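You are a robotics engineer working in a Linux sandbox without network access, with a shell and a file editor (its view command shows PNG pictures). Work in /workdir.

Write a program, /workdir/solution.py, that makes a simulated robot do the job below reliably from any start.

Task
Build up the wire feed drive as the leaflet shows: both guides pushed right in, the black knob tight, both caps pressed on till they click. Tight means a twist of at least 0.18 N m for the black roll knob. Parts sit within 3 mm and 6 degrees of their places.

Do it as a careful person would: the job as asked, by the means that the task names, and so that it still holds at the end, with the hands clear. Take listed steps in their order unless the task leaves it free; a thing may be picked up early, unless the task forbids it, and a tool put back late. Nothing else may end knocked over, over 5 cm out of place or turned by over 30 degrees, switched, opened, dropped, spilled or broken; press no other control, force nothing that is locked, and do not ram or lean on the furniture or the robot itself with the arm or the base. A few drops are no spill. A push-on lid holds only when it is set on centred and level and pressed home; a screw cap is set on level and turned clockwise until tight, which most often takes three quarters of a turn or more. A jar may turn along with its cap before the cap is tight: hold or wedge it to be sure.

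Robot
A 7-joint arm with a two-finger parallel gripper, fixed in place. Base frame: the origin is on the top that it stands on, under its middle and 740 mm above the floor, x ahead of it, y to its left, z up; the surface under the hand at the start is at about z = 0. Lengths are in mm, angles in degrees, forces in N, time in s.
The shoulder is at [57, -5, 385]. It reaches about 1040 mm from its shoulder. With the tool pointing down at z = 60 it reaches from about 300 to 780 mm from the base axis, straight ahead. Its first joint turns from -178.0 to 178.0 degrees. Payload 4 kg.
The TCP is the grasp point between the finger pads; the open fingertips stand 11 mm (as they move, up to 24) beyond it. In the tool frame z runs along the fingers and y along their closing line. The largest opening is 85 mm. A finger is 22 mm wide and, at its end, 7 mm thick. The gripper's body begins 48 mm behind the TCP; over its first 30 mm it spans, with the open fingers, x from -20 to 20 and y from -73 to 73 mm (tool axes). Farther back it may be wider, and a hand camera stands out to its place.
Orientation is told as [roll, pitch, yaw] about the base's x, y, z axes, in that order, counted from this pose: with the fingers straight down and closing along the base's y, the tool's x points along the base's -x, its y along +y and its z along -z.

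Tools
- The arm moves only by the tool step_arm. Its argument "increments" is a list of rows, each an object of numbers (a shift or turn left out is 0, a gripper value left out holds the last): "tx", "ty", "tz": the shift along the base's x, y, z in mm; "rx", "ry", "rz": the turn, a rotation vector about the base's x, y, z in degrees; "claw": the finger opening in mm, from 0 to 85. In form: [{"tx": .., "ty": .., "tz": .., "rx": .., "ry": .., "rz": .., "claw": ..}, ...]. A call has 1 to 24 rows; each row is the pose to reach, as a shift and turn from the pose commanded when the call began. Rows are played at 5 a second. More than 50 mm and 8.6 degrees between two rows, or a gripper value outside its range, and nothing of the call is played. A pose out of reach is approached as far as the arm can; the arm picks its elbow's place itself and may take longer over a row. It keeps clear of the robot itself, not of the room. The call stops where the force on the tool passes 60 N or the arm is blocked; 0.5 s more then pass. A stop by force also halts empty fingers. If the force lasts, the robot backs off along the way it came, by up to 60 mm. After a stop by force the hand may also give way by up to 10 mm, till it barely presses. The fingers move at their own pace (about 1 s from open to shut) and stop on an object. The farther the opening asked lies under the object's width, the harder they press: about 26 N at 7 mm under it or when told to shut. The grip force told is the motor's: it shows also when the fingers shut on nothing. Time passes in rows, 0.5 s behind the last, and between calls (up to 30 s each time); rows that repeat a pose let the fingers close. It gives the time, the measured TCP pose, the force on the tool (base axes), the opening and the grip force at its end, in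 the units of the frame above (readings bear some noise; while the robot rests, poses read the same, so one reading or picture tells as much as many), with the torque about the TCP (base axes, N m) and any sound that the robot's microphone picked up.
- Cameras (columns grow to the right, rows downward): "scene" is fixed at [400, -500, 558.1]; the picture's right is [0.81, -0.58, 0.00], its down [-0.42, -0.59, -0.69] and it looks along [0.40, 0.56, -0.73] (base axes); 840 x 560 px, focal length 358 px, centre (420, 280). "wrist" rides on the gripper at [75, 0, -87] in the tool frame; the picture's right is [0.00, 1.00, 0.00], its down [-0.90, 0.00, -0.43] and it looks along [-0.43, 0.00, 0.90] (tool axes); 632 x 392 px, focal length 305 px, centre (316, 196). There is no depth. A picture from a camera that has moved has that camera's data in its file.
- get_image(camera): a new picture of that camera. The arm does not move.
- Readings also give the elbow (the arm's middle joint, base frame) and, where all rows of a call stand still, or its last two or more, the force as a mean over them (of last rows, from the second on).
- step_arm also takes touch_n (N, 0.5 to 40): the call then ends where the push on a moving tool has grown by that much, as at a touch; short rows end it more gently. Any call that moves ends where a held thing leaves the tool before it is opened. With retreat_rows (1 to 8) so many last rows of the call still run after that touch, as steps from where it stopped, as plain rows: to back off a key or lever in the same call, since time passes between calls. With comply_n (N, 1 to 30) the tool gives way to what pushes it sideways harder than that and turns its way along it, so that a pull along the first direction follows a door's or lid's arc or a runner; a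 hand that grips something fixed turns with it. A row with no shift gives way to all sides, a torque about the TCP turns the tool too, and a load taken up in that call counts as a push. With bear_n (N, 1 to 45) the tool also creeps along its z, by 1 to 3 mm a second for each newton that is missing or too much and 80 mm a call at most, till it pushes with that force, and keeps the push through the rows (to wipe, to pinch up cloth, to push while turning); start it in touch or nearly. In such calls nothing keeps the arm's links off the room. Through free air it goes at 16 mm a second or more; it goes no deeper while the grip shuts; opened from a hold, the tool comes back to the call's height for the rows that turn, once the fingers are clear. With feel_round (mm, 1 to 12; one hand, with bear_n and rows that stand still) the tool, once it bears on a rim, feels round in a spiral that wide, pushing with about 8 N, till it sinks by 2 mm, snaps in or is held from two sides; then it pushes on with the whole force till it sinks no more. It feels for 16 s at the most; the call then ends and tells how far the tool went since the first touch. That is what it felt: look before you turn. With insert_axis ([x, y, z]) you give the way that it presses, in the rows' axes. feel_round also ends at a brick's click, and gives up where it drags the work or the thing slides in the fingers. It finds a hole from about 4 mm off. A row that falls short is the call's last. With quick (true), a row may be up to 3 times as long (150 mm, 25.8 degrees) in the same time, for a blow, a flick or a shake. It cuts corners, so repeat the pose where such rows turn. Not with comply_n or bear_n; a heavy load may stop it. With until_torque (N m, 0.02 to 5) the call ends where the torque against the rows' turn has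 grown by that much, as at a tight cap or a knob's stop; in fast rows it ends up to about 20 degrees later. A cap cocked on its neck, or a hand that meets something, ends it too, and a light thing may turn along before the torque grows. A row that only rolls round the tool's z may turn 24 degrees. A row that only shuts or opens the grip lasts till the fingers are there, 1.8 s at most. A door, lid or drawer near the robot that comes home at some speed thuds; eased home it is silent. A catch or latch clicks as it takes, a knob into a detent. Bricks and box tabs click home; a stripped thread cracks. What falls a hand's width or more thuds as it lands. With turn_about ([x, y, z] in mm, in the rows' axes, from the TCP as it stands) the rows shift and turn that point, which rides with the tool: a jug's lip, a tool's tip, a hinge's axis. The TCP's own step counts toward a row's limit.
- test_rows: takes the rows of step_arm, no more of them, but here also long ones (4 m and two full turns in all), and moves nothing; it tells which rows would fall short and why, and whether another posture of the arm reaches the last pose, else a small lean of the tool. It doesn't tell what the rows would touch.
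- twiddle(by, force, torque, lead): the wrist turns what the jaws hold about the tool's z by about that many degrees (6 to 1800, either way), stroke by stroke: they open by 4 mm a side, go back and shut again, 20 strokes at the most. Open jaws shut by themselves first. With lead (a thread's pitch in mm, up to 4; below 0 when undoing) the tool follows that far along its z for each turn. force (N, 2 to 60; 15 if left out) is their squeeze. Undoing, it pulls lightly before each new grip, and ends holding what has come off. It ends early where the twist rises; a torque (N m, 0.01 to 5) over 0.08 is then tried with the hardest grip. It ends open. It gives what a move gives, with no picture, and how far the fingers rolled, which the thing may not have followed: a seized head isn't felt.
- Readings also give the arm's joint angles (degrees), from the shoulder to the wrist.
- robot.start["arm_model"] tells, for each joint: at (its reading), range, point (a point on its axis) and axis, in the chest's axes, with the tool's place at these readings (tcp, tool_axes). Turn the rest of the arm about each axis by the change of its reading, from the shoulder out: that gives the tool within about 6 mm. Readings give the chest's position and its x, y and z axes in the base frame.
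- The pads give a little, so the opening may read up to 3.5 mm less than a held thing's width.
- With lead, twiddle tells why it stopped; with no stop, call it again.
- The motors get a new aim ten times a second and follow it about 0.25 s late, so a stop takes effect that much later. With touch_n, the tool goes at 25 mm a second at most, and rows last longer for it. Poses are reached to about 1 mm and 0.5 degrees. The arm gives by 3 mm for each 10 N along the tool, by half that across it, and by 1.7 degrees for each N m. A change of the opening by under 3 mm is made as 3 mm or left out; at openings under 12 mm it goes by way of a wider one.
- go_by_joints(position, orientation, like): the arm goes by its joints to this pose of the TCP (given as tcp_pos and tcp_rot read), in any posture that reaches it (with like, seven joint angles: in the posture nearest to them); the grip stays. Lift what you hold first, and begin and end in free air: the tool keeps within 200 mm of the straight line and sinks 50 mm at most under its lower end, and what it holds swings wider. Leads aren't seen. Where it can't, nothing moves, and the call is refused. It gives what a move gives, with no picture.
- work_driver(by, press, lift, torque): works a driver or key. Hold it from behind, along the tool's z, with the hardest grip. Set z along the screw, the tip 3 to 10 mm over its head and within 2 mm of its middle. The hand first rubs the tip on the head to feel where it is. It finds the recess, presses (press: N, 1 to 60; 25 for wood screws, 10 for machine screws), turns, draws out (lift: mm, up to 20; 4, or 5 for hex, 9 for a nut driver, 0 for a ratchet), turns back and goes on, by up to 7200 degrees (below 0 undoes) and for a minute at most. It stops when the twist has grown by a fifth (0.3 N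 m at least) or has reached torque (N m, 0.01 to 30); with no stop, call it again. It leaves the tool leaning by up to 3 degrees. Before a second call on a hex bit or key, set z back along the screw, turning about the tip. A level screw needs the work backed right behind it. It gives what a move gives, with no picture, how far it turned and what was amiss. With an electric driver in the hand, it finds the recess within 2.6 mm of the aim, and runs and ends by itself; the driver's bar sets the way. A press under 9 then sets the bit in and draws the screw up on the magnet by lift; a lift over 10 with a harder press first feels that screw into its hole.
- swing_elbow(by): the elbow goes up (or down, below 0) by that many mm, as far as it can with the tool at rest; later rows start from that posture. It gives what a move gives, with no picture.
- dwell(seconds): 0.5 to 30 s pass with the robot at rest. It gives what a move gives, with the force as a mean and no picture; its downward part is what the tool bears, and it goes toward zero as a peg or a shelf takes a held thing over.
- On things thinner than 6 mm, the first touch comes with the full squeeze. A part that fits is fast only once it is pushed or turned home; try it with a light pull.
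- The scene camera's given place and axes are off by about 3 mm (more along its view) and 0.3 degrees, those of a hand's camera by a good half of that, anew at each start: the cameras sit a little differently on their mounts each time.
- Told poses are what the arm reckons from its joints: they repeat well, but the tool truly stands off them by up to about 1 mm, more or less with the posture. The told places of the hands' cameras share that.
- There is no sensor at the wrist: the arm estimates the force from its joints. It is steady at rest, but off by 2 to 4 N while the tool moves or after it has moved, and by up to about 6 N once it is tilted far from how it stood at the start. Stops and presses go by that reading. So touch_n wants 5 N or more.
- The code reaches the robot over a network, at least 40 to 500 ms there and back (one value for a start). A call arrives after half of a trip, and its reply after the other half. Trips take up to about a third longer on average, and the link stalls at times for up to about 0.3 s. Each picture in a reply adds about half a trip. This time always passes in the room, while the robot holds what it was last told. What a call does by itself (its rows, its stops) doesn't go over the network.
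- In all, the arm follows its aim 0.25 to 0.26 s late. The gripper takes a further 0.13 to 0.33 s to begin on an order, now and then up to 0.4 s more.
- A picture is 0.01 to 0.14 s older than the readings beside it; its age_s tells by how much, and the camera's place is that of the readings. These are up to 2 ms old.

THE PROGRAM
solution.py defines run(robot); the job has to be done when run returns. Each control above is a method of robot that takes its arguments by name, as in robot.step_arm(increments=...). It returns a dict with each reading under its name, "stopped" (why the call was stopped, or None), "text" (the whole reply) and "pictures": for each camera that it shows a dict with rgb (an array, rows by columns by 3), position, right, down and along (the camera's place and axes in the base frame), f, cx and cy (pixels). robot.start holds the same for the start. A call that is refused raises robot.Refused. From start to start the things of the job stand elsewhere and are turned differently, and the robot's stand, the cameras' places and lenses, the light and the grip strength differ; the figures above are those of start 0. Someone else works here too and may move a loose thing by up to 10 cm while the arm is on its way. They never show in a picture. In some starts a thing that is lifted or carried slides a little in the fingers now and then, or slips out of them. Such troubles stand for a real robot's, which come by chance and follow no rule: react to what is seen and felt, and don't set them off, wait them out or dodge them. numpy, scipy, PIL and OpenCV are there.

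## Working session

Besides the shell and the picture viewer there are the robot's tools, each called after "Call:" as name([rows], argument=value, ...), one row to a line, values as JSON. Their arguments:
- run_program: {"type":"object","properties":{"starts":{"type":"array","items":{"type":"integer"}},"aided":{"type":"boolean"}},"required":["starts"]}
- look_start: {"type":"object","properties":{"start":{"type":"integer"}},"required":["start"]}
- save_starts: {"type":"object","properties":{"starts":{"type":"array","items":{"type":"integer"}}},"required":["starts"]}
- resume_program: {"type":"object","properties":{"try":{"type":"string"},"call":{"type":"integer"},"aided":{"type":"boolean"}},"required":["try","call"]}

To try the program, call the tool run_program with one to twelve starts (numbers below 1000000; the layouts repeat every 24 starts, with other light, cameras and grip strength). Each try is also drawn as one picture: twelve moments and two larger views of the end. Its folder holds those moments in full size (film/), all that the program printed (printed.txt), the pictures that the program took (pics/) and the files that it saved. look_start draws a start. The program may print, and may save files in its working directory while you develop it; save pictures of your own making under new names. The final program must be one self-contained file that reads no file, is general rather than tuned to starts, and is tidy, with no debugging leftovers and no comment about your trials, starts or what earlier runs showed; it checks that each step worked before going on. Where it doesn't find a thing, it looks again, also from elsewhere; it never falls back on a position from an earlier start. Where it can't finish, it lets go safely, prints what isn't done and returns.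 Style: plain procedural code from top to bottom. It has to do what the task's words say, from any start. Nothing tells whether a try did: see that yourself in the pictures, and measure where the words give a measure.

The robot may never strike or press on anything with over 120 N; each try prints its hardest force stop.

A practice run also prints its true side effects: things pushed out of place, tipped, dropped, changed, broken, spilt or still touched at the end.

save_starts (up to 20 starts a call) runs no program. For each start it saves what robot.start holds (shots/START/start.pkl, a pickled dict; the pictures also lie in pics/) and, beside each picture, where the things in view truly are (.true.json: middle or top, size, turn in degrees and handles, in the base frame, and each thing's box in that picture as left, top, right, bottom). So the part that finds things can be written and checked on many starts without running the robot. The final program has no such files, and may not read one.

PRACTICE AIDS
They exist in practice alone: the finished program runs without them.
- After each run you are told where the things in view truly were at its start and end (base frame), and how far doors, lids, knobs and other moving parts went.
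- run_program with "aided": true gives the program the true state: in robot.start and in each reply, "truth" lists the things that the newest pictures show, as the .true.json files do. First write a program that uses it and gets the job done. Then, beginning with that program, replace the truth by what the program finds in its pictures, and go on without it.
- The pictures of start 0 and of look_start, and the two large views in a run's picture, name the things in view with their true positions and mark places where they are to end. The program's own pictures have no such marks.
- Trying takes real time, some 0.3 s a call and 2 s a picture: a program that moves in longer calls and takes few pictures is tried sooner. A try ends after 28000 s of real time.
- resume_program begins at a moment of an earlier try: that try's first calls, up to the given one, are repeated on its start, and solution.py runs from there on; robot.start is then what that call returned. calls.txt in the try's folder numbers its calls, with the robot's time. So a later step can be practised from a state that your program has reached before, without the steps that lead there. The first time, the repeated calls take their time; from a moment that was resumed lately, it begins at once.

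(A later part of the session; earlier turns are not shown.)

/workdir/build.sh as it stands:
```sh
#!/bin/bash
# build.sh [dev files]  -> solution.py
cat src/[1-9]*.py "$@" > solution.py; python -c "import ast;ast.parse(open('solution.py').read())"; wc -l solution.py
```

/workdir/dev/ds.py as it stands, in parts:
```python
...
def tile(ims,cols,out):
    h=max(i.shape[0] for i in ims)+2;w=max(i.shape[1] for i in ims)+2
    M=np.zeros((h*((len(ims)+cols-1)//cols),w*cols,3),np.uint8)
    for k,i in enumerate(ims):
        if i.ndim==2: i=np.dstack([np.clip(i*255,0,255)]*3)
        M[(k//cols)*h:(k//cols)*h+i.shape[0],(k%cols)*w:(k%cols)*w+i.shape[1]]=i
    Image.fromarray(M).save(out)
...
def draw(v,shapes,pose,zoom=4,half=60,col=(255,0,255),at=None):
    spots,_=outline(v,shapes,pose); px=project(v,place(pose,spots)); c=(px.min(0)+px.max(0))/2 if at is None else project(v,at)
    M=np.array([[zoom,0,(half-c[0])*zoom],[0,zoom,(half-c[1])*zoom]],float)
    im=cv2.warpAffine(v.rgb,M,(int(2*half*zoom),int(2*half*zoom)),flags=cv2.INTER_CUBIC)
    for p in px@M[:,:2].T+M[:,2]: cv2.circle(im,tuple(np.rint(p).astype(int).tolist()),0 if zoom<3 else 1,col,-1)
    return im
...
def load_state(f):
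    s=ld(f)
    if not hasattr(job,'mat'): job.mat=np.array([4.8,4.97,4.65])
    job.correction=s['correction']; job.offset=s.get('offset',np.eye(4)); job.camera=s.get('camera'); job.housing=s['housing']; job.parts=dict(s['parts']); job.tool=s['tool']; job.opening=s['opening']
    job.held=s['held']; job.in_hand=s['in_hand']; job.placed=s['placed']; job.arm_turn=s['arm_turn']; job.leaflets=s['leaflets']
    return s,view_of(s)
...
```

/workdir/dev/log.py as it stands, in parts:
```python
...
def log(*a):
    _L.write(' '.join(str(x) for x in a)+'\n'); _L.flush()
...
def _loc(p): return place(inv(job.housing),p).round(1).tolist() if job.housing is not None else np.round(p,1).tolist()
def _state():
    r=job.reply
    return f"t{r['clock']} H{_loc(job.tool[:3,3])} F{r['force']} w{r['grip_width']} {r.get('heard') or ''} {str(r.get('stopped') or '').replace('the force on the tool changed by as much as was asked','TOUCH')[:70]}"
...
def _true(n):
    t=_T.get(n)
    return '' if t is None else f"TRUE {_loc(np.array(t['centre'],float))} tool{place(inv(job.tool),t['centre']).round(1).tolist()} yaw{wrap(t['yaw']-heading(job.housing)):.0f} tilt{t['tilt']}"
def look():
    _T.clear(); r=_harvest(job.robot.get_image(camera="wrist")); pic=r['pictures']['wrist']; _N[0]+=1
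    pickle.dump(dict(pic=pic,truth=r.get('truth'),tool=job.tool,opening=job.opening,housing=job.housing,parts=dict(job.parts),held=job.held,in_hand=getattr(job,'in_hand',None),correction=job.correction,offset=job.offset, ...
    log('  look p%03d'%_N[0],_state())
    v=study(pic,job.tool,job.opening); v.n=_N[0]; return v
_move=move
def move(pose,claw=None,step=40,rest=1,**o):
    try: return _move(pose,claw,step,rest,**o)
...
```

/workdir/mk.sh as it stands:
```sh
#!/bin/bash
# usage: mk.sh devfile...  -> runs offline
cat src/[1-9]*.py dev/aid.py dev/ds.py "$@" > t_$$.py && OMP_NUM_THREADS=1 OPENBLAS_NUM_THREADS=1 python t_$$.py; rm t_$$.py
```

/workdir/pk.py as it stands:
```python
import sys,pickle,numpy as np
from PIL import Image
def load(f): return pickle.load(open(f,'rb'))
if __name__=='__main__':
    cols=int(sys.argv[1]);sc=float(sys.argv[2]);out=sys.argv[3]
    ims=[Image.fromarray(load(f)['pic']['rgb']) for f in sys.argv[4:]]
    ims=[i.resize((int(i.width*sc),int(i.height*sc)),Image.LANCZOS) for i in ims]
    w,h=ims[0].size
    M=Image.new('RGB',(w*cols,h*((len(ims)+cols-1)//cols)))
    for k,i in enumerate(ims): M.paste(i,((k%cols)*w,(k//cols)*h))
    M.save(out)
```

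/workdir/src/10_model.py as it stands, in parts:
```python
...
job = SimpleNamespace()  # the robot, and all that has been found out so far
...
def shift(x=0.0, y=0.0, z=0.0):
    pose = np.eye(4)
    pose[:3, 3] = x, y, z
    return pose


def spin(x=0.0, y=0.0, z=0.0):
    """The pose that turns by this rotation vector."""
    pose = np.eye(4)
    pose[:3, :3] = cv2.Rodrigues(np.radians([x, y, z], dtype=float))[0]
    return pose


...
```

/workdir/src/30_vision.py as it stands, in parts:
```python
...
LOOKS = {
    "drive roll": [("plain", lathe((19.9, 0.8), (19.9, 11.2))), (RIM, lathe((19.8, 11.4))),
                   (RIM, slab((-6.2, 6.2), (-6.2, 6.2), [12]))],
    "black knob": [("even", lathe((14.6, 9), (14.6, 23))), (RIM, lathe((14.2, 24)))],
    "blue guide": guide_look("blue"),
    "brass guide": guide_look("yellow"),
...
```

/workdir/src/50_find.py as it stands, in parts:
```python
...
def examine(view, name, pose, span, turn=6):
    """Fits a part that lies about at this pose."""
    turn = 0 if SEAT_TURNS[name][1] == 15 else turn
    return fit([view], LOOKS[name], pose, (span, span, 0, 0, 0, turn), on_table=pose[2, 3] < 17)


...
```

```bash
cd /workdir && sed -n '/p021/,$p' runs/019_start27/log.txt | cut -c1-170 | head -30; R=runs/019_start27; python pk.py 3 0.8 v/a.png $R/p014.pkl $R/p019.pkl $R/p020.pkl $R/p021.pkl $R/p022.pkl $R/p016.pkl; sed -n 55,100p $R/calls.txt | cut -c1-150
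```

```text
  look p021 t256.8 H[-0.1, -19.4, 171.9] F[0.3, -0.6, 2.5] w29.6  
  INHAND black knob seen0.77 edges0.36 col0.79 [-0.44 -0.14  0.  ] [-0. -0.  0.] TRUE [-0.0, -16.2, 149.8] tool[-3.2, -0.1, 22.2] yaw-59 tilt180
  bearings 2 seen0.85 edges0.95 col1.00 [-0.58 -0.09 -0.01] turn 0.00
    move {'touch_n': 8} to [0.0, -20.0, 131.7] t261.0 H[-0.4, -20.1, 131.6] F[0.6, -1.3, 2.7] w29.6  
    move {'touch_n': 8} to [0.2, -19.8, 115.2] t262.8 H[-0.6, -20.3, 130.1] F[1.1, -0.6, 2.8] w29.6  stopped in row 4: TOUCH; the commanded pose now lies on the row's lin
    move {} to [0.2, -19.8, 137.2] t264.4 H[1.0, -18.9, 137.2] F[-0.1, 1.2, 0.7] w29.6  
    move {'touch_n': 8} to [0.2, -19.8, 131.7] t266.1 H[1.1, -19.1, 131.4] F[1.3, -0.4, 3.2] w29.6  
    move {'touch_n': 8} to [-0.4, -20.4, 115.2] t267.8 H[0.7, -19.4, 130.1] F[1.3, -1.1, 3.5] w29.6  stopped in row 4: TOUCH; the commanded pose now lies on the row's lin
    move {'bear_n': 11, 'feel_round': 2.5} to [0.7, -19.4, 130.1] t274.1 H[-1.4, -10.9, 123.2] F[0.0, -1.3, 2.3] w29.6  stopped in row 3: it sank and bears again, or is h
  look p022 t277.6 H[-1.1, -11.7, 177.9] F[0.7, -0.9, 2.9] w34.3  
  bearings 2 seen1.00 edges0.95 col1.00 [0.08 0.17 0.19] turn -0.00
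  SIGHTED black knob seen1.00 edges0.33 col0.53 proud 9.9 yaw -0.0 TRUE [-0.9, -7.8, 102.7] tool[-3.3, -0.8, 75.1] yaw-50 tilt140
TIGHTEN_KNOB 9.9 t278 cpu19
    move {'touch_n': 8} to [0.0, -20.5, 127.2] t284.5 H[-0.2, -20.7, 126.9] F[-1.3, -1.9, 2.5] w40.5  
!!!! black knob: it doesn't get tight
MOUNT black knob t325 cpu19
  look p023 t325.0 H[0.3, -22.6, 178.9] F[0.9, -1.5, 0.8] w0.0  
  bearings 2 seen1.00 edges0.95 col1.00 [ 0.27  0.15 -0.13] turn 0.00
  SIGHTED black knob seen0.87 edges0.21 col0.68 proud 4.3 yaw 0.0 TRUE [126.2, 116.4, 15.8] tool[-8.7, 188.0, 162.8] yaw123 tilt40
TIGHTEN_KNOB 4.3 t325 cpu19
    move {'touch_n': 8} to [0.0, -20.5, 121.6] t332.4 H[0.0, -20.5, 121.7] F[0.7, -1.3, 3.5] w40.1  
!!!! black knob: it doesn't get tight
MOUNT black knob t349 cpu19
  look p024 t349.1 H[0.9, -20.9, 176.7] F[0.1, -1.7, 1.6] w0.0  
  bearings 2 seen1.00 edges0.95 col1.00 [-0.14 -0.15 -0.27] turn -0.00
  SIGHTED black knob seen0.83 edges0.21 col0.68 proud 2.8 yaw -0.0 TRUE [126.3, 116.5, 16.0] tool[-9.2, 186.0, 160.5] yaw123 tilt40
TIGHTEN_KNOB 2.8 t349 cpu19
    move {'touch_n': 8} to [0.0, -20.5, 120.1] t356.5 H[0.2, -21.2, 120.0] F[0.9, -1.4, 4.1] w40.1  
!!!! black knob: it doesn't get tight
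MOUNT black knob t373 cpu19
55 143.6 s go_by_joints
56 144.1 s get_image
57 149.8 s go_by_joints
58 152.3 s step_arm
59 152.7 s get_image
60 154.6 s step_arm
61 157.5 s step_arm
62 159.6 s step_arm
63 161.2 s step_arm
64 162.5 s step_arm
65 164.1 s go_by_joints
66 173.1 s go_by_joints
67 174.6 s go_by_joints
68 175.1 s get_image
69 176.9 s step_arm
70 178.8 s step_arm
71 182.3 s step_arm
72 184.3 s step_arm
73 185.8 s step_arm
74 186.3 s get_image
75 189.2 s go_by_joints
76 193.0 s go_by_joints
77 194.7 s go_by_joints
78 196.2 s step_arm
79 196.7 s get_image
80 198.4 s step_arm
81 201.3 s step_arm
82 203.4 s step_arm
83 205.0 s step_arm
84 206.3 s step_arm
85 208.2 s go_by_joints
86 220.2 s go_by_joints
87 220.6 s get_image
88 223.3 s go_by_joints
89 226.3 s go_by_joints
90 227.8 s go_by_joints
91 230.3 s step_arm
92 230.8 s get_image
93 232.4 s step_arm
94 235.3 s step_arm
95 237.5 s step_arm
96 239.0 s step_arm
97 240.3 s step_arm
98 242.0 s go_by_joints
99 255.3 s go_by_joints
100 256.8 s go_by_joints
```

View /workdir/v/a.png

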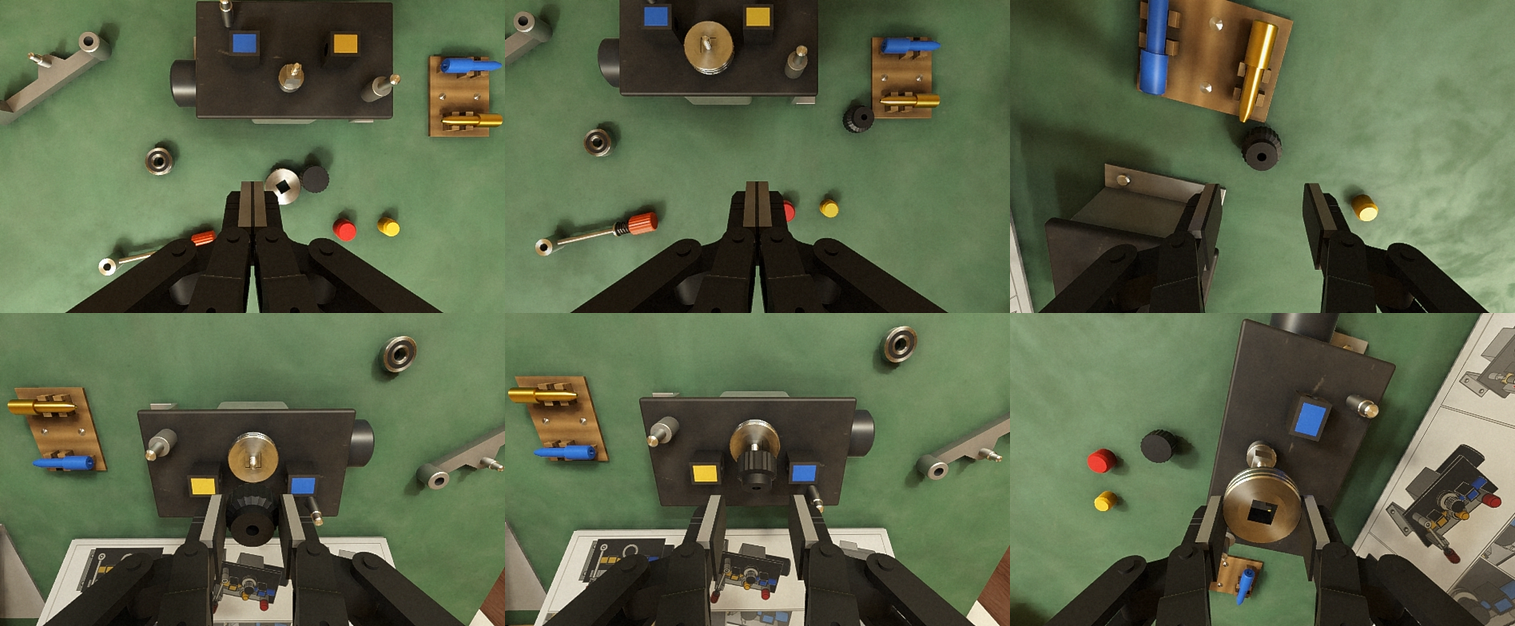

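```bash
cd /workdir && python - <<'E'
p='dev/log.py'; s=open(p).read()
s=s.replace('''    log('  look p%03d'%_N[0],_state())
''','''    log('  look p%03d'%_N[0],_state())
    for n in list(_W):
        if n in _T: log('  DROPPED',n,'from',_W.pop(n),_true(n))
''').replace("_T={}","_T={}; _W={}")
s=s.replace("_move=move\n","""_note=note
def note(r):
    n=job.held
    try: return _note(r)
    except RuntimeError:
        _W[n]=_loc(job.lost[n]); raise
_move=move
""")
open(p,'w').write(s)
E
./build.sh dev/log.py
```

```text
1250 solution.py
```

Call:
run_program(starts=[28,29,31,32,37,38,40,44], aided=true)

```text
start 28: the program ran to its end; ended at 796 s after 305 calls; force stops 0; side effects: none; picture: runs/020_start28/film.png
truly, at the start (base frame, mm): square-bored drive roll middle [376.0, 513.0, 6.0], turned 107.0 degrees; pressure arm middle [183.0, 566.0, 20.0], turned 18.0 degrees; pressure roller middle [272.0, 485.0, 6.0], turned -33.0 degrees; blue inlet guide middle [355.0, 163.0, 18.0], turned -180.0 degrees; brass outlet guide middle [295.0, 167.0, 18.0], turned 0.0 degrees; orange-knobbed tensioner middle [385.0, 637.0, 10.0], turned 178.0 degrees; black roll knob middle [217.0, 401.0, 12.0], turned 121.0 degrees; red pivot cap middle [186.0, 307.0, 8.0], turned 128.0 degrees; yellow axle cap middle [247.0, 353.0, 8.0], turned 3.0 degrees; feed drive leaflet middle [530.0, 405.0, 133.0], turned -89.0 degrees; light switch rocker middle [686.0, 450.0, 453.0], turned to 7.0 degrees (shut -7.0, open 7.0); red tray middle [300.0, -20.0, 12.0], turned -90.0 degrees
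truly, at the end (base frame, mm): square-bored drive roll middle [325.0, 370.0, 78.0], turned 180.0 degrees; pressure arm middle [369.0, 362.0, 82.0], turned -90.0 degrees; pressure roller middle [361.0, 370.0, 78.0], turned 162.0 degrees; blue inlet guide middle [345.0, 416.0, 78.0], turned -81.0 degrees; brass outlet guide middle [345.0, 324.0, 78.0], turned 180.0 degrees; orange-knobbed tensioner middle [367.0, 298.0, 94.0], turned -90.0 degrees; black roll knob middle [325.0, 370.0, 96.0], turned 155.0 degrees; red pivot cap middle [377.0, 425.0, 95.0], turned 98.0 degrees; yellow axle cap middle [361.0, 370.0, 93.0], turned 33.0 degrees; feed drive leaflet middle [530.0, 405.0, 133.0], turned -89.0 degrees; red tray middle [300.0, -20.0, 12.0], turned -90.0 degrees; cream swirl ring middle [205.0, -60.0, 8.0], turned -90.0 degrees
truly, parts that move: light switch rocker turns from -7 (shut) to 7 (open) degrees: 7 at the start, 7 to 7 on the way, 7 at the end; door lever turns from 0 (shut) to 40 (open) degrees: -0 at the start, -0 to -0 on the way, -0 at the end

start 29: the program ran to its end; ended at 705 s after 292 calls; force stops 0; side effects: none; picture: runs/020_start29/film.png
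truly, at the start (base frame, mm): square-bored drive roll middle [638.0, 37.0, 6.0], turned 114.0 degrees; pressure arm middle [531.0, 391.0, 20.0], turned -121.0 degrees; pressure roller middle [399.0, 156.0, 6.0], turned 177.0 degrees; blue inlet guide middle [366.0, -136.0, 18.0], turned 135.0 degrees; brass outlet guide middle [327.0, -91.0, 18.0], turned -45.0 degrees; orange-knobbed tensioner middle [653.0, 228.0, 10.0], turned 173.0 degrees; black roll knob middle [538.0, 169.0, 12.0], turned -131.0 degrees; red pivot cap middle [256.0, 55.0, 8.0], turned 52.0 degrees; yellow axle cap middle [351.0, 25.0, 8.0], turned -40.0 degrees; feed drive leaflet middle [717.0, -87.0, 133.0], turned -136.0 degrees
truly, at the end (base frame, mm): square-bored drive roll middle [491.0, 32.0, 78.0], turned -45.0 degrees; pressure arm middle [517.0, -6.0, 82.0], turned -135.0 degrees; pressure roller middle [517.0, 6.0, 78.0], turned 162.0 degrees; blue inlet guide middle [538.0, 50.0, 78.0], turned -129.0 degrees; brass outlet guide middle [473.0, -15.0, 78.0], turned -45.0 degrees; orange-knobbed tensioner middle [469.0, -49.0, 94.0], turned -135.0 degrees; black roll knob middle [491.0, 32.0, 96.0], turned 107.0 degrees; red pivot cap middle [567.0, 34.0, 95.0], turned -143.0 degrees; yellow axle cap middle [517.0, 7.0, 93.0], turned -40.0 degrees; feed drive leaflet middle [717.0, -87.0, 133.0], turned -136.0 degrees; red tray middle [198.0, -226.0, 12.0], turned -135.0 degrees

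start 31: the program ran to its end; ended at 988 s after 390 calls; force stops 0; side effects: none; picture: runs/020_start31/film.png
truly, at the start (base frame, mm): square-bored drive roll middle [785.0, 280.0, 6.0], turned 7.0 degrees; pressure arm middle [684.0, 437.0, 20.0], turned -121.0 degrees; pressure roller middle [439.0, 169.0, 6.0], turned -120.0 degrees; blue inlet guide middle [437.0, 6.0, 18.0], turned 135.0 degrees; brass outlet guide middle [397.0, 51.0, 18.0], turned -45.0 degrees; orange-knobbed tensioner middle [550.0, 319.0, 10.0], turned -158.0 degrees; black roll knob middle [542.0, 228.0, 12.0], turned 81.0 degrees; red pivot cap middle [449.0, 231.0, 8.0], turned 124.0 degrees; yellow axle cap middle [349.0, 174.0, 8.0], turned 58.0 degrees; feed drive leaflet middle [653.0, -28.0, 133.0], turned -127.0 degrees; light switch rocker middle [874.0, -25.0, 453.0], turned to 7.0 degrees (shut -7.0, open 7.0); torch leaflet middle [335.0, -363.0, 133.0], turned -135.0 degrees; red tray middle [269.0, -85.0, 12.0], turned -135.0 degrees
truly, at the end (base frame, mm): square-bored drive roll middle [562.0, 173.0, 78.0], turned 42.0 degrees; pressure arm middle [588.0, 136.0, 82.0], turned -135.0 degrees; pressure roller middle [588.0, 148.0, 78.0], turned -119.0 degrees; blue inlet guide middle [609.0, 192.0, 78.0], turned -161.0 degrees; brass outlet guide middle [544.0, 127.0, 78.0], turned 134.0 degrees; orange-knobbed tensioner middle [540.0, 93.0, 94.0], turned -135.0 degrees; black roll knob middle [562.0, 173.0, 96.0], turned 153.0 degrees; red pivot cap middle [638.0, 175.0, 95.0], turned 124.0 degrees; yellow axle cap middle [588.0, 148.0, 93.0], turned 44.0 degrees; feed drive leaflet middle [653.0, -28.0, 133.0], turned -127.0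 degrees; red tray middle [269.0, -85.0, 12.0], turned -135.0 degrees; cream swirl ring middle [173.0, -46.0, 8.0], turned -135.0 degrees
truly, parts that move: light switch rocker turns from -7 (shut) to 7 (open) degrees: 7 at the start, 7 to 7 on the way, 7 at the end
drive roll: it won't go onto its pin
drive roll: it won't go onto its pin

start 32: the program ran to its end; ended at 475 s after 181 calls; force stops 0; side effects: none; picture: runs/020_start32/film.png
truly, at the start (base frame, mm): square-bored drive roll middle [187.0, 606.0, 6.0], turned 92.0 degrees; pressure arm middle [59.0, 402.0, 20.0], turned 9.0 degrees; pressure roller middle [350.0, 287.0, 6.0], turned -144.0 degrees; blue inlet guide middle [305.0, 213.0, 18.0], turned -180.0 degrees; brass outlet guide middle [245.0, 217.0, 18.0], turned 0.0 degrees; orange-knobbed tensioner middle [304.0, 599.0, 10.0], turned 51.0 degrees; black roll knob middle [144.0, 473.0, 12.0], turned -63.0 degrees; red pivot cap middle [360.0, 396.0, 8.0], turned -150.0 degrees; yellow axle cap middle [136.0, 291.0, 8.0], turned -122.0 degrees; feed drive leaflet middle [501.0, 405.0, 133.0], turned -89.0 degrees
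truly, at the end (base frame, mm): square-bored drive roll middle [274.0, 420.0, 78.0], turned -91.0 degrees; pressure arm middle [59.0, 402.0, 20.0], turned 9.0 degrees; pressure roller middle [350.0, 287.0, 6.0], turned -144.0 degrees; blue inlet guide middle [295.0, 466.0, 78.0], turned -113.0 degrees; brass outlet guide middle [314.0, 282.0, 7.0], turned 5.0 degrees; orange-knobbed tensioner middle [304.0, 599.0, 10.0], turned 51.0 degrees; black roll knob middle [274.0, 420.0, 96.0], turned -18.0 degrees; red pivot cap middle [360.0, 396.0, 8.0], turned -150.0 degrees; yellow axle cap middle [136.0, 291.0, 8.0], turned -122.0 degrees; feed drive leaflet middle [501.0, 405.0, 133.0], turned -89.0 degrees; red tray middle [250.0, 30.0, 12.0], turned -90.0 degrees; cream swirl ring middle [155.0, -10.0, 8.0], turned -90.0 degrees; copper torch nozzle middle [155.0, -75.0, 13.0], turned -90.0 degrees; torch leaflet middle [494.0, -120.0, 133.0], turned -90.0 degrees; brass retaining cap middle [155.0, -150.0, 19.0], turned 90.0 degrees
drive roll: it slid in the fingers
black knob: the fingers didn't close on it
brass guide: it slipped out of the fingers
brass guide: the fingers didn't close on it
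brass guide: the fingers didn't close on it
brass guide: the fingers didn't close on it
brass guide: the fingers didn't close on it
Stopped: the brass guide could not be fitted. Not done: brass guide, pressure arm, red cap, pressure roller, yellow cap, tensioner.

start 37: the program ran to its end; ended at 726 s after 288 calls; force stops 0; side effects: none; picture: runs/020_start37/film.png
truly, at the start (base frame, mm): square-bored drive roll middle [270.0, 530.0, 6.0], turned -166.0 degrees; pressure arm middle [189.0, 629.0, 20.0], turned 10.0 degrees; pressure roller middle [399.0, 153.0, 6.0], turned -162.0 degrees; blue inlet guide middle [355.0, 213.0, 18.0], turned -180.0 degrees; brass outlet guide middle [295.0, 217.0, 18.0], turned 0.0 degrees; orange-knobbed tensioner middle [375.0, 655.0, 10.0], turned 5.0 degrees; black roll knob middle [204.0, 543.0, 12.0], turned -37.0 degrees; red pivot cap middle [279.0, 413.0, 8.0], turned -123.0 degrees; yellow axle cap middle [254.0, 296.0, 8.0], turned -166.0 degrees
truly, at the end (base frame, mm): square-bored drive roll middle [324.0, 420.0, 78.0], turned 89.0 degrees; pressure arm middle [369.0, 412.0, 82.0], turned -90.0 degrees; pressure roller middle [360.0, 421.0, 78.0], turned -104.0 degrees; blue inlet guide middle [345.0, 466.0, 78.0], turned -117.0 degrees; brass outlet guide middle [345.0, 374.0, 78.0], turned 0.0 degrees; orange-knobbed tensioner middle [366.0, 348.0, 94.0], turned -90.0 degrees; black roll knob middle [324.0, 420.0, 96.0], turned -92.0 degrees; red pivot cap middle [377.0, 475.0, 95.0], turned -94.0 degrees; yellow axle cap middle [360.0, 420.0, 93.0], turned -167.0 degrees; feed drive leaflet middle [537.0, 543.0, 133.0], turned -91.0 degrees

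start 38: the program ran to its end; ended at 838 s after 292 calls; force stops 0; side effects: none; picture: runs/020_start38/film.png
truly, at the start (base frame, mm): square-bored drive roll middle [537.0, -62.0, 6.0], turned 172.0 degrees; pressure arm middle [634.0, 230.0, 20.0], turned 117.0 degrees; pressure roller middle [479.0, -134.0, 6.0], turned -22.0 degrees; blue inlet guide middle [331.0, -171.0, 18.0], turned 135.0 degrees; brass outlet guide middle [291.0, -126.0, 18.0], turned -45.0 degrees; orange-knobbed tensioner middle [332.0, 160.0, 10.0], turned 97.0 degrees; black roll knob middle [451.0, 94.0, 12.0], turned -1.0 degrees; red pivot cap middle [269.0, 18.0, 8.0], turned 61.0 degrees; yellow axle cap middle [354.0, 39.0, 8.0], turned -55.0 degrees; feed drive leaflet middle [632.0, -180.0, 133.0], turned -135.0 degrees; light switch rocker middle [768.0, -202.0, 453.0], turned to 7.0 degrees (shut -7.0, open 7.0)
truly, at the end (base frame, mm): square-bored drive roll middle [455.0, -3.0, 78.0], turned -135.0 degrees; pressure arm middle [482.0, -41.0, 82.0], turned -135.0 degrees; pressure roller middle [481.0, -29.0, 78.0], turned 8.0 degrees; blue inlet guide middle [503.0, 15.0, 78.0], turned -128.0 degrees; brass outlet guide middle [438.0, -50.0, 78.0], turned -45.0 degrees; orange-knobbed tensioner middle [435.0, -84.0, 94.0], turned -135.0 degrees; black roll knob middle [456.0, -3.0, 96.0], turned -156.0 degrees; red pivot cap middle [532.0, -2.0, 95.0], turned -44.0 degrees; yellow axle cap middle [481.0, -29.0, 93.0], turned -70.0 degrees; feed drive leaflet middle [632.0, -180.0, 133.0], turned -135.0 degrees; red tray middle [163.0, -262.0, 12.0], turned -135.0 degrees
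truly, parts that move: light switch rocker turns from -7 (shut) to 7 (open) degrees: 7 at the start, 7 to 7 on the way, 7 at the end

start 40: the program ran to its end; ended at 883 s after 289 calls; force stops 0; side effects: none; picture: runs/020_start40/film.png
truly, at the start (base frame, mm): square-bored drive roll middle [249.0, 341.0, 6.0], turned 39.0 degrees; pressure arm middle [210.0, 577.0, 20.0], turned 2.0 degrees; pressure roller middle [96.0, 347.0, 6.0], turned -85.0 degrees; blue inlet guide middle [355.0, 213.0, 18.0], turned -180.0 degrees; brass outlet guide middle [295.0, 217.0, 18.0], turned 0.0 degrees; orange-knobbed tensioner middle [383.0, 686.0, 10.0], turned -36.0 degrees; black roll knob middle [269.0, 413.0, 12.0], turned -32.0 degrees; red pivot cap middle [210.0, 259.0, 8.0], turned 167.0 degrees; yellow axle cap middle [121.0, 289.0, 8.0], turned -28.0 degrees; feed drive leaflet middle [558.0, 456.0, 133.0], turned -90.0 degrees
truly, at the end (base frame, mm): square-bored drive roll middle [324.0, 420.0, 78.0], turned 90.0 degrees; pressure arm middle [370.0, 411.0, 82.0], turned -89.0 degrees; pressure roller middle [361.0, 420.0, 78.0], turned -116.0 degrees; blue inlet guide middle [345.0, 466.0, 78.0], turned -85.0 degrees; brass outlet guide middle [345.0, 374.0, 78.0], turned 0.0 degrees; orange-knobbed tensioner middle [366.0, 348.0, 94.0], turned -90.0 degrees; black roll knob middle [324.0, 420.0, 96.0], turned -37.0 degrees; red pivot cap middle [377.0, 475.0, 95.0], turned -179.0 degrees; yellow axle cap middle [361.0, 420.0, 93.0], turned 33.0 degrees; feed drive leaflet middle [558.0, 456.0, 133.0], turned -90.0 degrees; red tray middle [300.0, 30.0, 12.0], turned -90.0 degrees; cream swirl ring middle [205.0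, -10.0, 8.0], turned -90.0 degrees
black knob: it doesn't get tight

start 44: the program ran to its end; ended at 590 s after 230 calls; force stops 0; side effects: feed roller is still touched; picture: runs/020_start44/film.png
truly, at the start (base frame, mm): square-bored drive roll middle [210.0, 410.0, 6.0], turned -91.0 degrees; pressure arm middle [138.0, 513.0, 20.0], turned -93.0 degrees; pressure roller middle [376.0, 347.0, 6.0], turned 83.0 degrees; blue inlet guide middle [305.0, 163.0, 18.0], turned -180.0 degrees; brass outlet guide middle [245.0, 167.0, 18.0], turned 0.0 degrees; orange-knobbed tensioner middle [283.0, 556.0, 10.0], turned 125.0 degrees; black roll knob middle [39.0, 430.0, 12.0], turned 59.0 degrees; red pivot cap middle [86.0, 351.0, 8.0], turned 45.0 degrees; yellow axle cap middle [149.0, 273.0, 8.0], turned -53.0 degrees; feed drive leaflet middle [514.0, 337.0, 133.0], turned -90.0 degrees; light switch rocker middle [635.0, 450.0, 453.0], turned to 7.0 degrees (shut -7.0, open 7.0); red tray middle [250.0, -20.0, 12.0], turned -90.0 degrees; torch leaflet middle [494.0, -170.0, 133.0], turned -90.0 degrees
truly, at the end (base frame, mm): square-bored drive roll middle [275.0, 370.0, 78.0], turned -2.0 degrees; pressure arm middle [319.0, 362.0, 82.0], turned -90.0 degrees; pressure roller middle [395.0, 347.0, 94.0], turned 83.0 degrees; blue inlet guide middle [295.0, 416.0, 78.0], turned -112.0 degrees; brass outlet guide middle [295.0, 324.0, 78.0], turned 180.0 degrees; orange-knobbed tensioner middle [283.0, 556.0, 10.0], turned 125.0 degrees; black roll knob middle [274.0, 370.0, 96.0], turned 90.0 degrees; red pivot cap middle [327.0, 425.0, 95.0], turned 31.0 degrees; yellow axle cap middle [149.0, 273.0, 8.0],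 turned -53.0 degrees; feed drive leaflet middle [514.0, 337.0, 133.0], turned -90.0 degrees; red tray middle [250.0, -20.0, 12.0], turned -90.0 degrees; light switch rocker middle [635.0, 450.0, 453.0], turned to 7.0 degrees (shut -7.0, open 7.0)
truly, parts that move: light switch rocker turns from -7 (shut) to 7 (open) degrees: 7 at the start, 7 to 7 on the way, 7 at the end
pressure roller: no free way for the arm
Stopped: no free way for the arm. Not done: pressure roller, yellow cap, tensioner.
```

```bash
cd /workdir; c(){ cut -c1-175 | sed 's/; the commanded.*//;s/stopped in row/row/'; }; echo ---31; sed -n '/MOUNT drive/,/MOUNT black/p' runs/020_start31/log.txt | c | head -50; echo ---32;  grep -B4 -A8 '!!!!' runs/020_start32/log.txt | c | head -60; echo ---40; grep -B12 -A8 '!!!!' runs/020_start40/log.txt | c; echo ---44; tail -12 runs/020_start44/log.txt | c
```

```text
---31
MOUNT drive roll t54 cpu6
TAKE drive roll t54 cpu6
  grip fits=False turn195 w40 tilt15 room10.6 open54 at [-233.1, 61.6, 0.0]
  look p010 t62.4 H[-221.2, 64.4, 79.1] F[-0.7, -0.1, 1.5] w54.3  
  examine drive roll seen1.00 edges0.67 col0.96 moved [-0.8 -0.6] TRUE [-232.3, 61.8, 6.0] tool[8.0, 0.4, 73.5] yaw142 tilt0
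    move {'touch_n': 8} to [-235.9, 60.8, 25.9] t66.8 H[-236.0, 60.5, 25.2] F[-0.2, 0.2, 0.6] w54.3  
SET_DOWN t71 cpu9
    move {'touch_n': 6} to [57.9, -225.2, 22.2] t99.6 H[57.2, -225.2, 25.5] F[1.1, 1.0, 0.0] w40.1  row 12: TOUCH
TAKE drive roll t103 cpu10
  grip fits=True turn75 w40 tilt0 room34.5 open54 at [60.0, -225.0, 0.0]
  look p011 t111.5 H[59.7, -225.2, 78.6] F[-0.4, -1.8, 0.3] w54.3  
  examine drive roll seen1.00 edges0.65 col0.95 moved [-0.8  0.3] TRUE [60.3, -224.1, 6.0] tool[-1.4, 0.1, 72.6] yaw142 tilt0
    move {'touch_n': 8} to [59.2, -224.6, 23.8] t115.8 H[59.3, -224.7, 23.9] F[-1.1, -0.2, 0.4] w54.3  
PUT_ON_PIN drive roll t120 cpu11
  look p012 t134.6 H[-0.1, -20.2, 150.2] F[-0.7, 1.0, 0.0] w40.1  
  INHAND drive roll seen0.83 edges0.64 col1.00 [ 0.19 -0.09  0.  ] [-0. -0. -0.] TRUE [1.2, -19.8, 132.0] tool[1.2, -0.6, 17.8] yaw-118 tilt0
  bearings 2 seen0.58 edges0.98 col1.00 [ 0.21 -0.42  0.96] turn 0.00
    move {'touch_n': 8} to [0.0, -20.5, 122.4] t137.9 H[0.2, -20.4, 122.1] F[0.4, -0.7, 0.9] w40.1  
    move {'touch_n': 8} to [-0.1, -20.6, 93.9] t140.6 H[-0.4, -21.0, 106.3] F[-1.6, -0.1, 2.1] w40.1  row 10: TOUCH
    move {} to [-0.1, -20.6, 127.9] t142.7 H[0.4, -19.8, 127.7] F[-0.7, 1.0, -1.5] w40.1  
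    move {'touch_n': 8} to [-0.1, -20.6, 122.4] t144.2 H[0.0, -20.0, 122.5] F[-0.8, 0.8, 0.5] w40.1  
    move {'touch_n': 8} to [-0.1, -20.9, 93.9] t147.0 H[-0.4, -20.0, 105.8] F[0.9, 1.5, 1.5] w40.1  row 11: TOUCH
    move {'bear_n': 11, 'feel_round': 2.5} to [-0.4, -20.0, 105.8] t164.3 H[-0.7, -19.8, 105.2] F[-3.2, 1.4, 7.2] w40.1  
    move {} to [-0.1, -20.9, 127.9] t166.4 H[0.8, -19.9, 125.3] F[-0.2, -1.6, 0.7] w40.1  
    move {'touch_n': 8} to [-0.1, -20.9, 122.4] t167.9 H[0.2, -19.4, 119.6] F[0.0, -2.0, 0.6] w40.1  
    move {'touch_n': 8} to [-0.1, -21.6, 93.9] t170.5 H[-0.7, -20.6, 105.6] F[-0.1, -0.1, 3.2] w40.1  row 10: TOUCH
    move {'bear_n': 11, 'feel_round': 2.5} to [-0.7, -20.6, 105.6] t187.8 H[-3.3, -19.5, 105.2] F[-3.3, 0.9, 9.0] w40.1  
    move {} to [-0.1, -21.6, 127.9] t189.9 H[0.7, -20.8, 122.8] F[-0.1, 0.5, -1.6] w40.1  
!!!! drive roll: it won't go onto its pin
SET_DOWN t191 cpu11
    move {'touch_n': 6} to [60.0, -225.0, 20.9] t212.2 H[60.1, -224.9, 23.1] F[-0.5, -0.4, 1.6] w40.1  row 12: TOUCH
MOUNT drive roll t215 cpu12
TAKE drive roll t215 cpu12
  grip fits=True turn30 w40 tilt0 room35.4 open54 at [60.0, -225.0, 0.0]
  look p013 t220.2 H[59.8, -225.1, 78.5] F[-1.3, -0.5, 2.3] w54.0  
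  examine drive roll seen1.00 edges0.70 col0.94 moved [-1.1 -0.5] TRUE [61.5, -225.1, 5.0] tool[1.0, -1.3, 73.5] yaw-115 tilt0
    move {'touch_n': 8} to [60.6, -226.1, 23.8] t224.8 H[60.3, -226.0, 23.8] F[0.7, 0.8, 0.2] w54.0  
PUT_ON_PIN drive roll t229 cpu12
  look p014 t235.6 H[-0.0, -20.3, 150.5] F[-0.4, 0.6, 1.3] w40.1  
  INHAND drive roll seen0.82 edges0.65 col1.00 [ 0.34 -0.04 -0.  ] [-0.  0.  0.] TRUE [1.7, -20.1, 131.0] tool[-1.7, -0.5, 19.5] yaw165 tilt0
  bearings 2 seen0.57 edges0.95 col1.00 [-0.28 -0.46  0.6 ] turn 0.00
    move {'touch_n': 8} to [0.1, -20.4, 122.3] t238.9 H[0.2, -20.5, 122.3] F[-0.8, 0.5, -0.1] w40.1  
    move {'touch_n': 8} to [0.1, -20.4, 93.8] t241.6 H[-0.3, -19.7, 105.5] F[0.0, -1.8, 1.0] w40.1  row 10: TOUCH
    move {} to [0.1, -20.4, 127.8] t243.7 H[0.4, -21.1, 128.0] F[-0.3, -0.2, 0.0] w40.1  
    move {'touch_n': 8} to [0.1, -20.4, 122.3] t245.2 H[0.6, -21.2, 122.4] F[-1.0, -0.2, 1.0] w40.1  
    move {'touch_n': 8} to [-0.2, -19.9, 93.8] t248.0 H[-0.2, -20.3, 106.0] F[-0.7, 0.7, 1.6] w40.1  row 10: TOUCH
    move {'bear_n': 11, 'feel_round': 2.5} to [-0.2, -20.3, 106.0] t265.3 H[-0.8, -19.9, 105.7] F[-2.1, 1.6, 7.6] w40.1  
    move {} to [-0.2, -19.9, 127.8] t267.4 H[1.3, -18.0, 124.3] F[-1.9, -0.4, 1.1] w40.1  
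    move {'touch_n': 8} to [-0.2, -19.9, 122.3] t268.7 H[-0.7, -19.7, 122.7] F[-1.1, 0.2, 1.1] w40.1  
    move {'touch_n': 8} to [0.3, -20.4, 93.8] t271.6 H[-0.7, -20.2, 105.5] F[-1.7, 0.0, 1.8] w40.1  row 11: TOUCH
---32
    move {'touch_n': 8} to [-186.2, -108.6, 23.8] t51.5 H[-186.4, -108.7, 24.1] F[0.0, -0.2, 3.1] w54.2  
PUT_ON_PIN drive roll t56 cpu7
  look p011 t68.1 H[0.2, -19.9, 150.5] F[-0.9, 0.4, 0.2] w39.8  
  INHAND drive roll seen0.81 edges0.59 col1.00 [ 2.32 -0.06  0.  ] [-0.  0. -0.] TRUE [-0.1, -19.9, 129.0] tool[0.2, 0.2, 21.5] yaw-5 tilt0
!!!! drive roll: it slid in the fingers
SET_DOWN t68 cpu7
    move {'touch_n': 6} to [60.1, -119.8, 21.1] t76.3 H[59.9, -119.5, 27.4] F[-0.5, 0.6, 2.3] w39.8  row 11: TOUCH
MOUNT drive roll t79 cpu8
TAKE drive roll t79 cpu8
  grip fits=True turn210 w40 tilt0 room9.1 open54 at [60.0, -120.0, 0.0]
  look p012 t81.7 H[60.2, -119.8, 78.7] F[-0.7, 0.4, 1.0] w53.8  
  examine drive roll seen1.00 edges0.78 col0.92 moved [ 0.2 -0.1] TRUE [60.0, -119.8, 6.0] tool[-0.0, 0.0, 72.7] yaw25 tilt0
    move {'touch_n': 8} to [59.8, -120.0, 23.8] t85.6 H[59.5, -119.5, 24.0] F[-0.8, 0.8, 1.7] w53.8  
--
  grip fits=True turn45 w30 tilt0 room12.7 open44 at [-51.9, -150.2, -0.3]
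  look p015 t106.9 H[-51.4, -150.2, 88.2] F[0.9, 1.1, 1.5] w45.2  
  examine black knob seen1.00 edges0.65 col0.80 moved [-0.4 -0.8] TRUE [-52.8, -150.7, 11.7] tool[1.3, 0.5, 76.5] yaw27 tilt0
    move {'touch_n': 8} to [-52.3, -151.0, 33.0] t110.7 H[-52.8, -151.2, 33.4] F[-0.9, -0.2, 1.3] w45.2  
!!!! black knob: the fingers didn't close on it
MOUNT black knob t116 cpu10
TAKE black knob t116 cpu10
  grip fits=True turn45 w30 tilt0 room12.7 open44 at [-52.3, -151.0, -0.3]
  look p016 t118.3 H[-52.1, -150.8, 88.0] F[-1.5, 0.3, 1.1] w44.1  
  examine black knob seen1.00 edges0.02 col0.00 moved [5.1 6.5] TRUE [-104.9, -117.8, 11.7] tool[13.9, 60.5, 76.4] yaw26 tilt0
TAKE black knob t118 cpu11
  grip fits=True turn45 w30 tilt0 room21.4 open44 at [-104.0, -117.6, 0.0]
  look p017 t121.8 H[-103.9, -117.6, 88.4] F[-1.0, 0.3, 1.4] w44.1  
--
  look p025 t403.2 H[222.8, -46.9, 92.6] F[-0.2, -0.2, 2.1] w28.9  
  examine brass guide seen1.00 edges0.73 col0.79 moved [0.1 1.7] TRUE [202.9, -49.1, 17.7] tool[20.2, -1.3, 74.8] yaw90 tilt90
    move {'touch_n': 8} to [222.7, -48.9, 37.2] t407.0 H[222.7, -49.1, 37.2] F[-0.5, 0.4, 2.1] w28.9  
PUT_IN_BORE brass guide t411 cpu14
!!!! brass guide: it slipped out of the fingers
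MOUNT brass guide t414 cpu14
SEARCH brass guide t414 cpu14
  look p026 t423.8 H[114.3, -38.9, 168.4] F[-0.9, -1.2, 1.1] w0.0  
  DROPPED brass guide from [114.0, -9.0, 156.1] TRUE [140.8, 2.8, 7.7] tool[-31.4, 26.1, 163.1] yaw85 tilt90
TAKE brass guide t424 cpu14
  grip fits=False turn180 w15 tilt15 room2.7 open22 at [146.6, 6.7, 7.5]
  look p027 t432.3 H[173.0, 8.0, 81.6] F[-1.9, -0.8, 1.6] w21.8  
  examine brass guide seen0.82 edges0.50 col0.64 moved [-0.8 -1. ] TRUE [140.8, 2.8, 7.7] tool[12.3, -3.6, 79.7] yaw85 tilt90
    move {'touch_n': 8} to [159.9, 7.9, 28.8] t436.0 H[160.1, 8.4, 28.5] F[-0.7, 0.1, 3.7] w21.8  
!!!! brass guide: the fingers didn't close on it
MOUNT brass guide t440 cpu15
TAKE brass guide t440 cpu15
  grip fits=False turn180 w15 tilt15 room2.7 open22 at [147.3, 7.8, 7.5]
  look p028 t443.3 H[174.1, 7.8, 81.8] F[-0.5, 0.0, 1.3] w21.8  
  examine brass guide seen0.83 edges0.66 col0.70 moved [ 0.8 -4.5] TRUE [139.8, 7.8, 6.7] tool[13.8, 0.5, 81.4] yaw90 tilt90
    move {'touch_n': 8} to [159.0, 12.7, 28.8] t447.1 H[158.8, 12.2, 28.6] F[-0.1, -0.6, 3.5] w21.8  
!!!! brass guide: the fingers didn't close on it
MOUNT brass guide t452 cpu16
TAKE brass guide t452 cpu16
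  grip fits=False turn180 w15 tilt15 room3.1 open22 at [146.5, 12.3, 7.5]
  look p029 t454.5 H[173.0, 13.2, 81.6] F[0.5, 0.2, 1.3] w21.8  
  examine brass guide seen0.84 edges0.59 col0.69 moved [ 1.  -4.5] TRUE [139.8, 11.8, 6.7] tool[12.8, -0.2, 80.9] yaw91 tilt90
    move {'touch_n': 8} to [157.9, 17.6, 28.8] t458.2 H[158.1, 18.0, 28.6] F[-1.2, -0.4, 1.5] w21.8  
!!!! brass guide: the fingers didn't close on it
MOUNT brass guide t462 cpu17
TAKE brass guide t462 cpu17
  grip fits=False turn180 w15 tilt15 room3.6 open22 at [145.3, 16.7, 7.5]
---40
    move {'touch_n': 8} to [7.3, -80.8, 33.1] t94.9 H[7.3, -80.8, 32.8] F[-0.3, -1.6, 0.7] w45.3  
PUT_ON_PIN black knob t99 cpu12
  look p014 t103.1 H[-0.0, -26.4, 171.1] F[0.1, 0.0, 0.1] w29.7  
  INHAND black knob seen0.82 edges0.70 col0.91 [ 0.84 -0.06  0.  ] [-0. -0.  0.] TRUE [0.3, -21.2, 149.8] tool[-5.2, -0.1, 21.6] yaw58 tilt0
  bearings 2 seen0.54 edges0.97 col0.99 [ 0.41 -0.2   0.12] turn 0.00
    move {'touch_n': 8} to [0.0, -26.5, 131.5] t106.2 H[0.1, -26.7, 131.3] F[0.0, -1.3, 0.3] w29.7  
    move {'touch_n': 8} to [-0.0, -26.4, 115.0] t108.3 H[-0.4, -25.5, 123.0] F[-0.5, -0.8, 1.4] w29.7  row 7: TOUCH
  look p015 t111.2 H[0.3, -26.4, 178.0] F[-0.2, -0.1, 0.5] w34.7  
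  bearings 2 seen0.71 edges0.95 col0.99 [-0.19 -0.28 -0.14] turn 0.00
  SIGHTED black knob seen1.00 edges0.55 col0.90 proud 7.7 yaw 0.0 TRUE [0.1, -19.7, 101.8] tool[-6.1, 0.5, 76.4] yaw57 tilt0
TIGHTEN_KNOB 7.7 t111 cpu13
    move {'touch_n': 8} to [0.0, -20.5, 125.0] t117.0 H[0.8, -21.3, 124.9] F[-0.5, -1.1, 0.6] w40.7  
!!!! black knob: it doesn't get tight
MOUNT black knob t503 cpu13
  look p016 t502.8 H[-0.9, -19.4, 175.6] F[0.2, -1.6, -0.2] w44.4  
  bearings 2 seen1.00 edges0.96 col0.99 [-0.15  0.93 -0.04] turn 0.00
  SIGHTED black knob seen1.00 edges0.69 col0.89 proud 1.5 yaw 0.0 TRUE [0.2, -20.6, 95.8] tool[2.1, 0.1, 79.8] yaw54 tilt0
TIGHTEN_KNOB 1.5 t503 cpu13
    move {'touch_n': 8} to [0.0, -20.5, 118.8] t508.4 H[0.2, -21.0, 118.8] F[0.1, -0.6, 0.2] w40.5  
  look p017 t539.3 H[-1.1, -21.6, 174.8] F[-0.9, -0.4, 0.1] w43.7  
  SIGHTED black knob seen1.00 edges0.57 col0.88 proud -0.5 yaw 0.0 TRUE [0.2, -20.6, 95.8] tool[0.6, 0.5, 79.0] yaw53 tilt0
---44
MOUNT pressure roller t572 cpu16
STRAIGHTEN_ARM t572 cpu16
TAKE pressure roller t572 cpu16
  grip fits=False turn90 w30 tilt15 room7.9 open44 at [23.5, 81.6, 0.0]
  look p034 t579.4 H[23.4, 94.4, 81.6] F[0.6, 0.6, -0.9] w43.7  
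  examine pressure roller seen1.00 edges0.84 col0.97 moved [ 0.3 -0.9] TRUE [24.2, 80.9, 6.0] tool[-6.3, -0.5, 76.5] yaw173 tilt0
    move {'touch_n': 8} to [23.8, 79.0, 28.4] t583.4 H[23.5, 78.9, 28.2] F[-0.3, -1.1, 0.1] w43.7  
SET_DOWN t588 cpu19
!!!! pressure roller: no free way for the arm
SET_DOWN t590 cpu20
!!!! Stopped: no free way for the arm. Not done: pressure roller, yellow cap, tensioner.
END t590 cpu21
```

```bash
cd /workdir && cat > dev/t10.py <<'E'
ims=[]
R='runs/020_start31/'
for p in ('p011','p013'):
    s,v=load_state(R+p+'.pkl'); f=examine(v,'drive roll',job.parts['drive roll'],7); ims.append(draw(v,LOOKS['drive roll'],f.pose,zoom=4,half=60))
s,v=load_state(R+'p012.pkl'); ims.append(draw(v,LOOKS['drive roll'],job.tool@job.in_hand,zoom=3,half=80))
R='runs/020_start32/'
for p in ('p026','p027','p028'):
    s,v=load_state(R+p+'.pkl'); P=job.parts.get('brass guide',job.housing@shift(146.6,6.7,7.5)@spin(z=180)); f=examine(v,'brass guide',P,7); ims.append(draw(v,LOOKS['brass guide'],f.pose,zoom=3,half=80))
tile(ims,3,'v/a.png')
E
./mk.sh dev/t10.py
```

```text
(no output)
```

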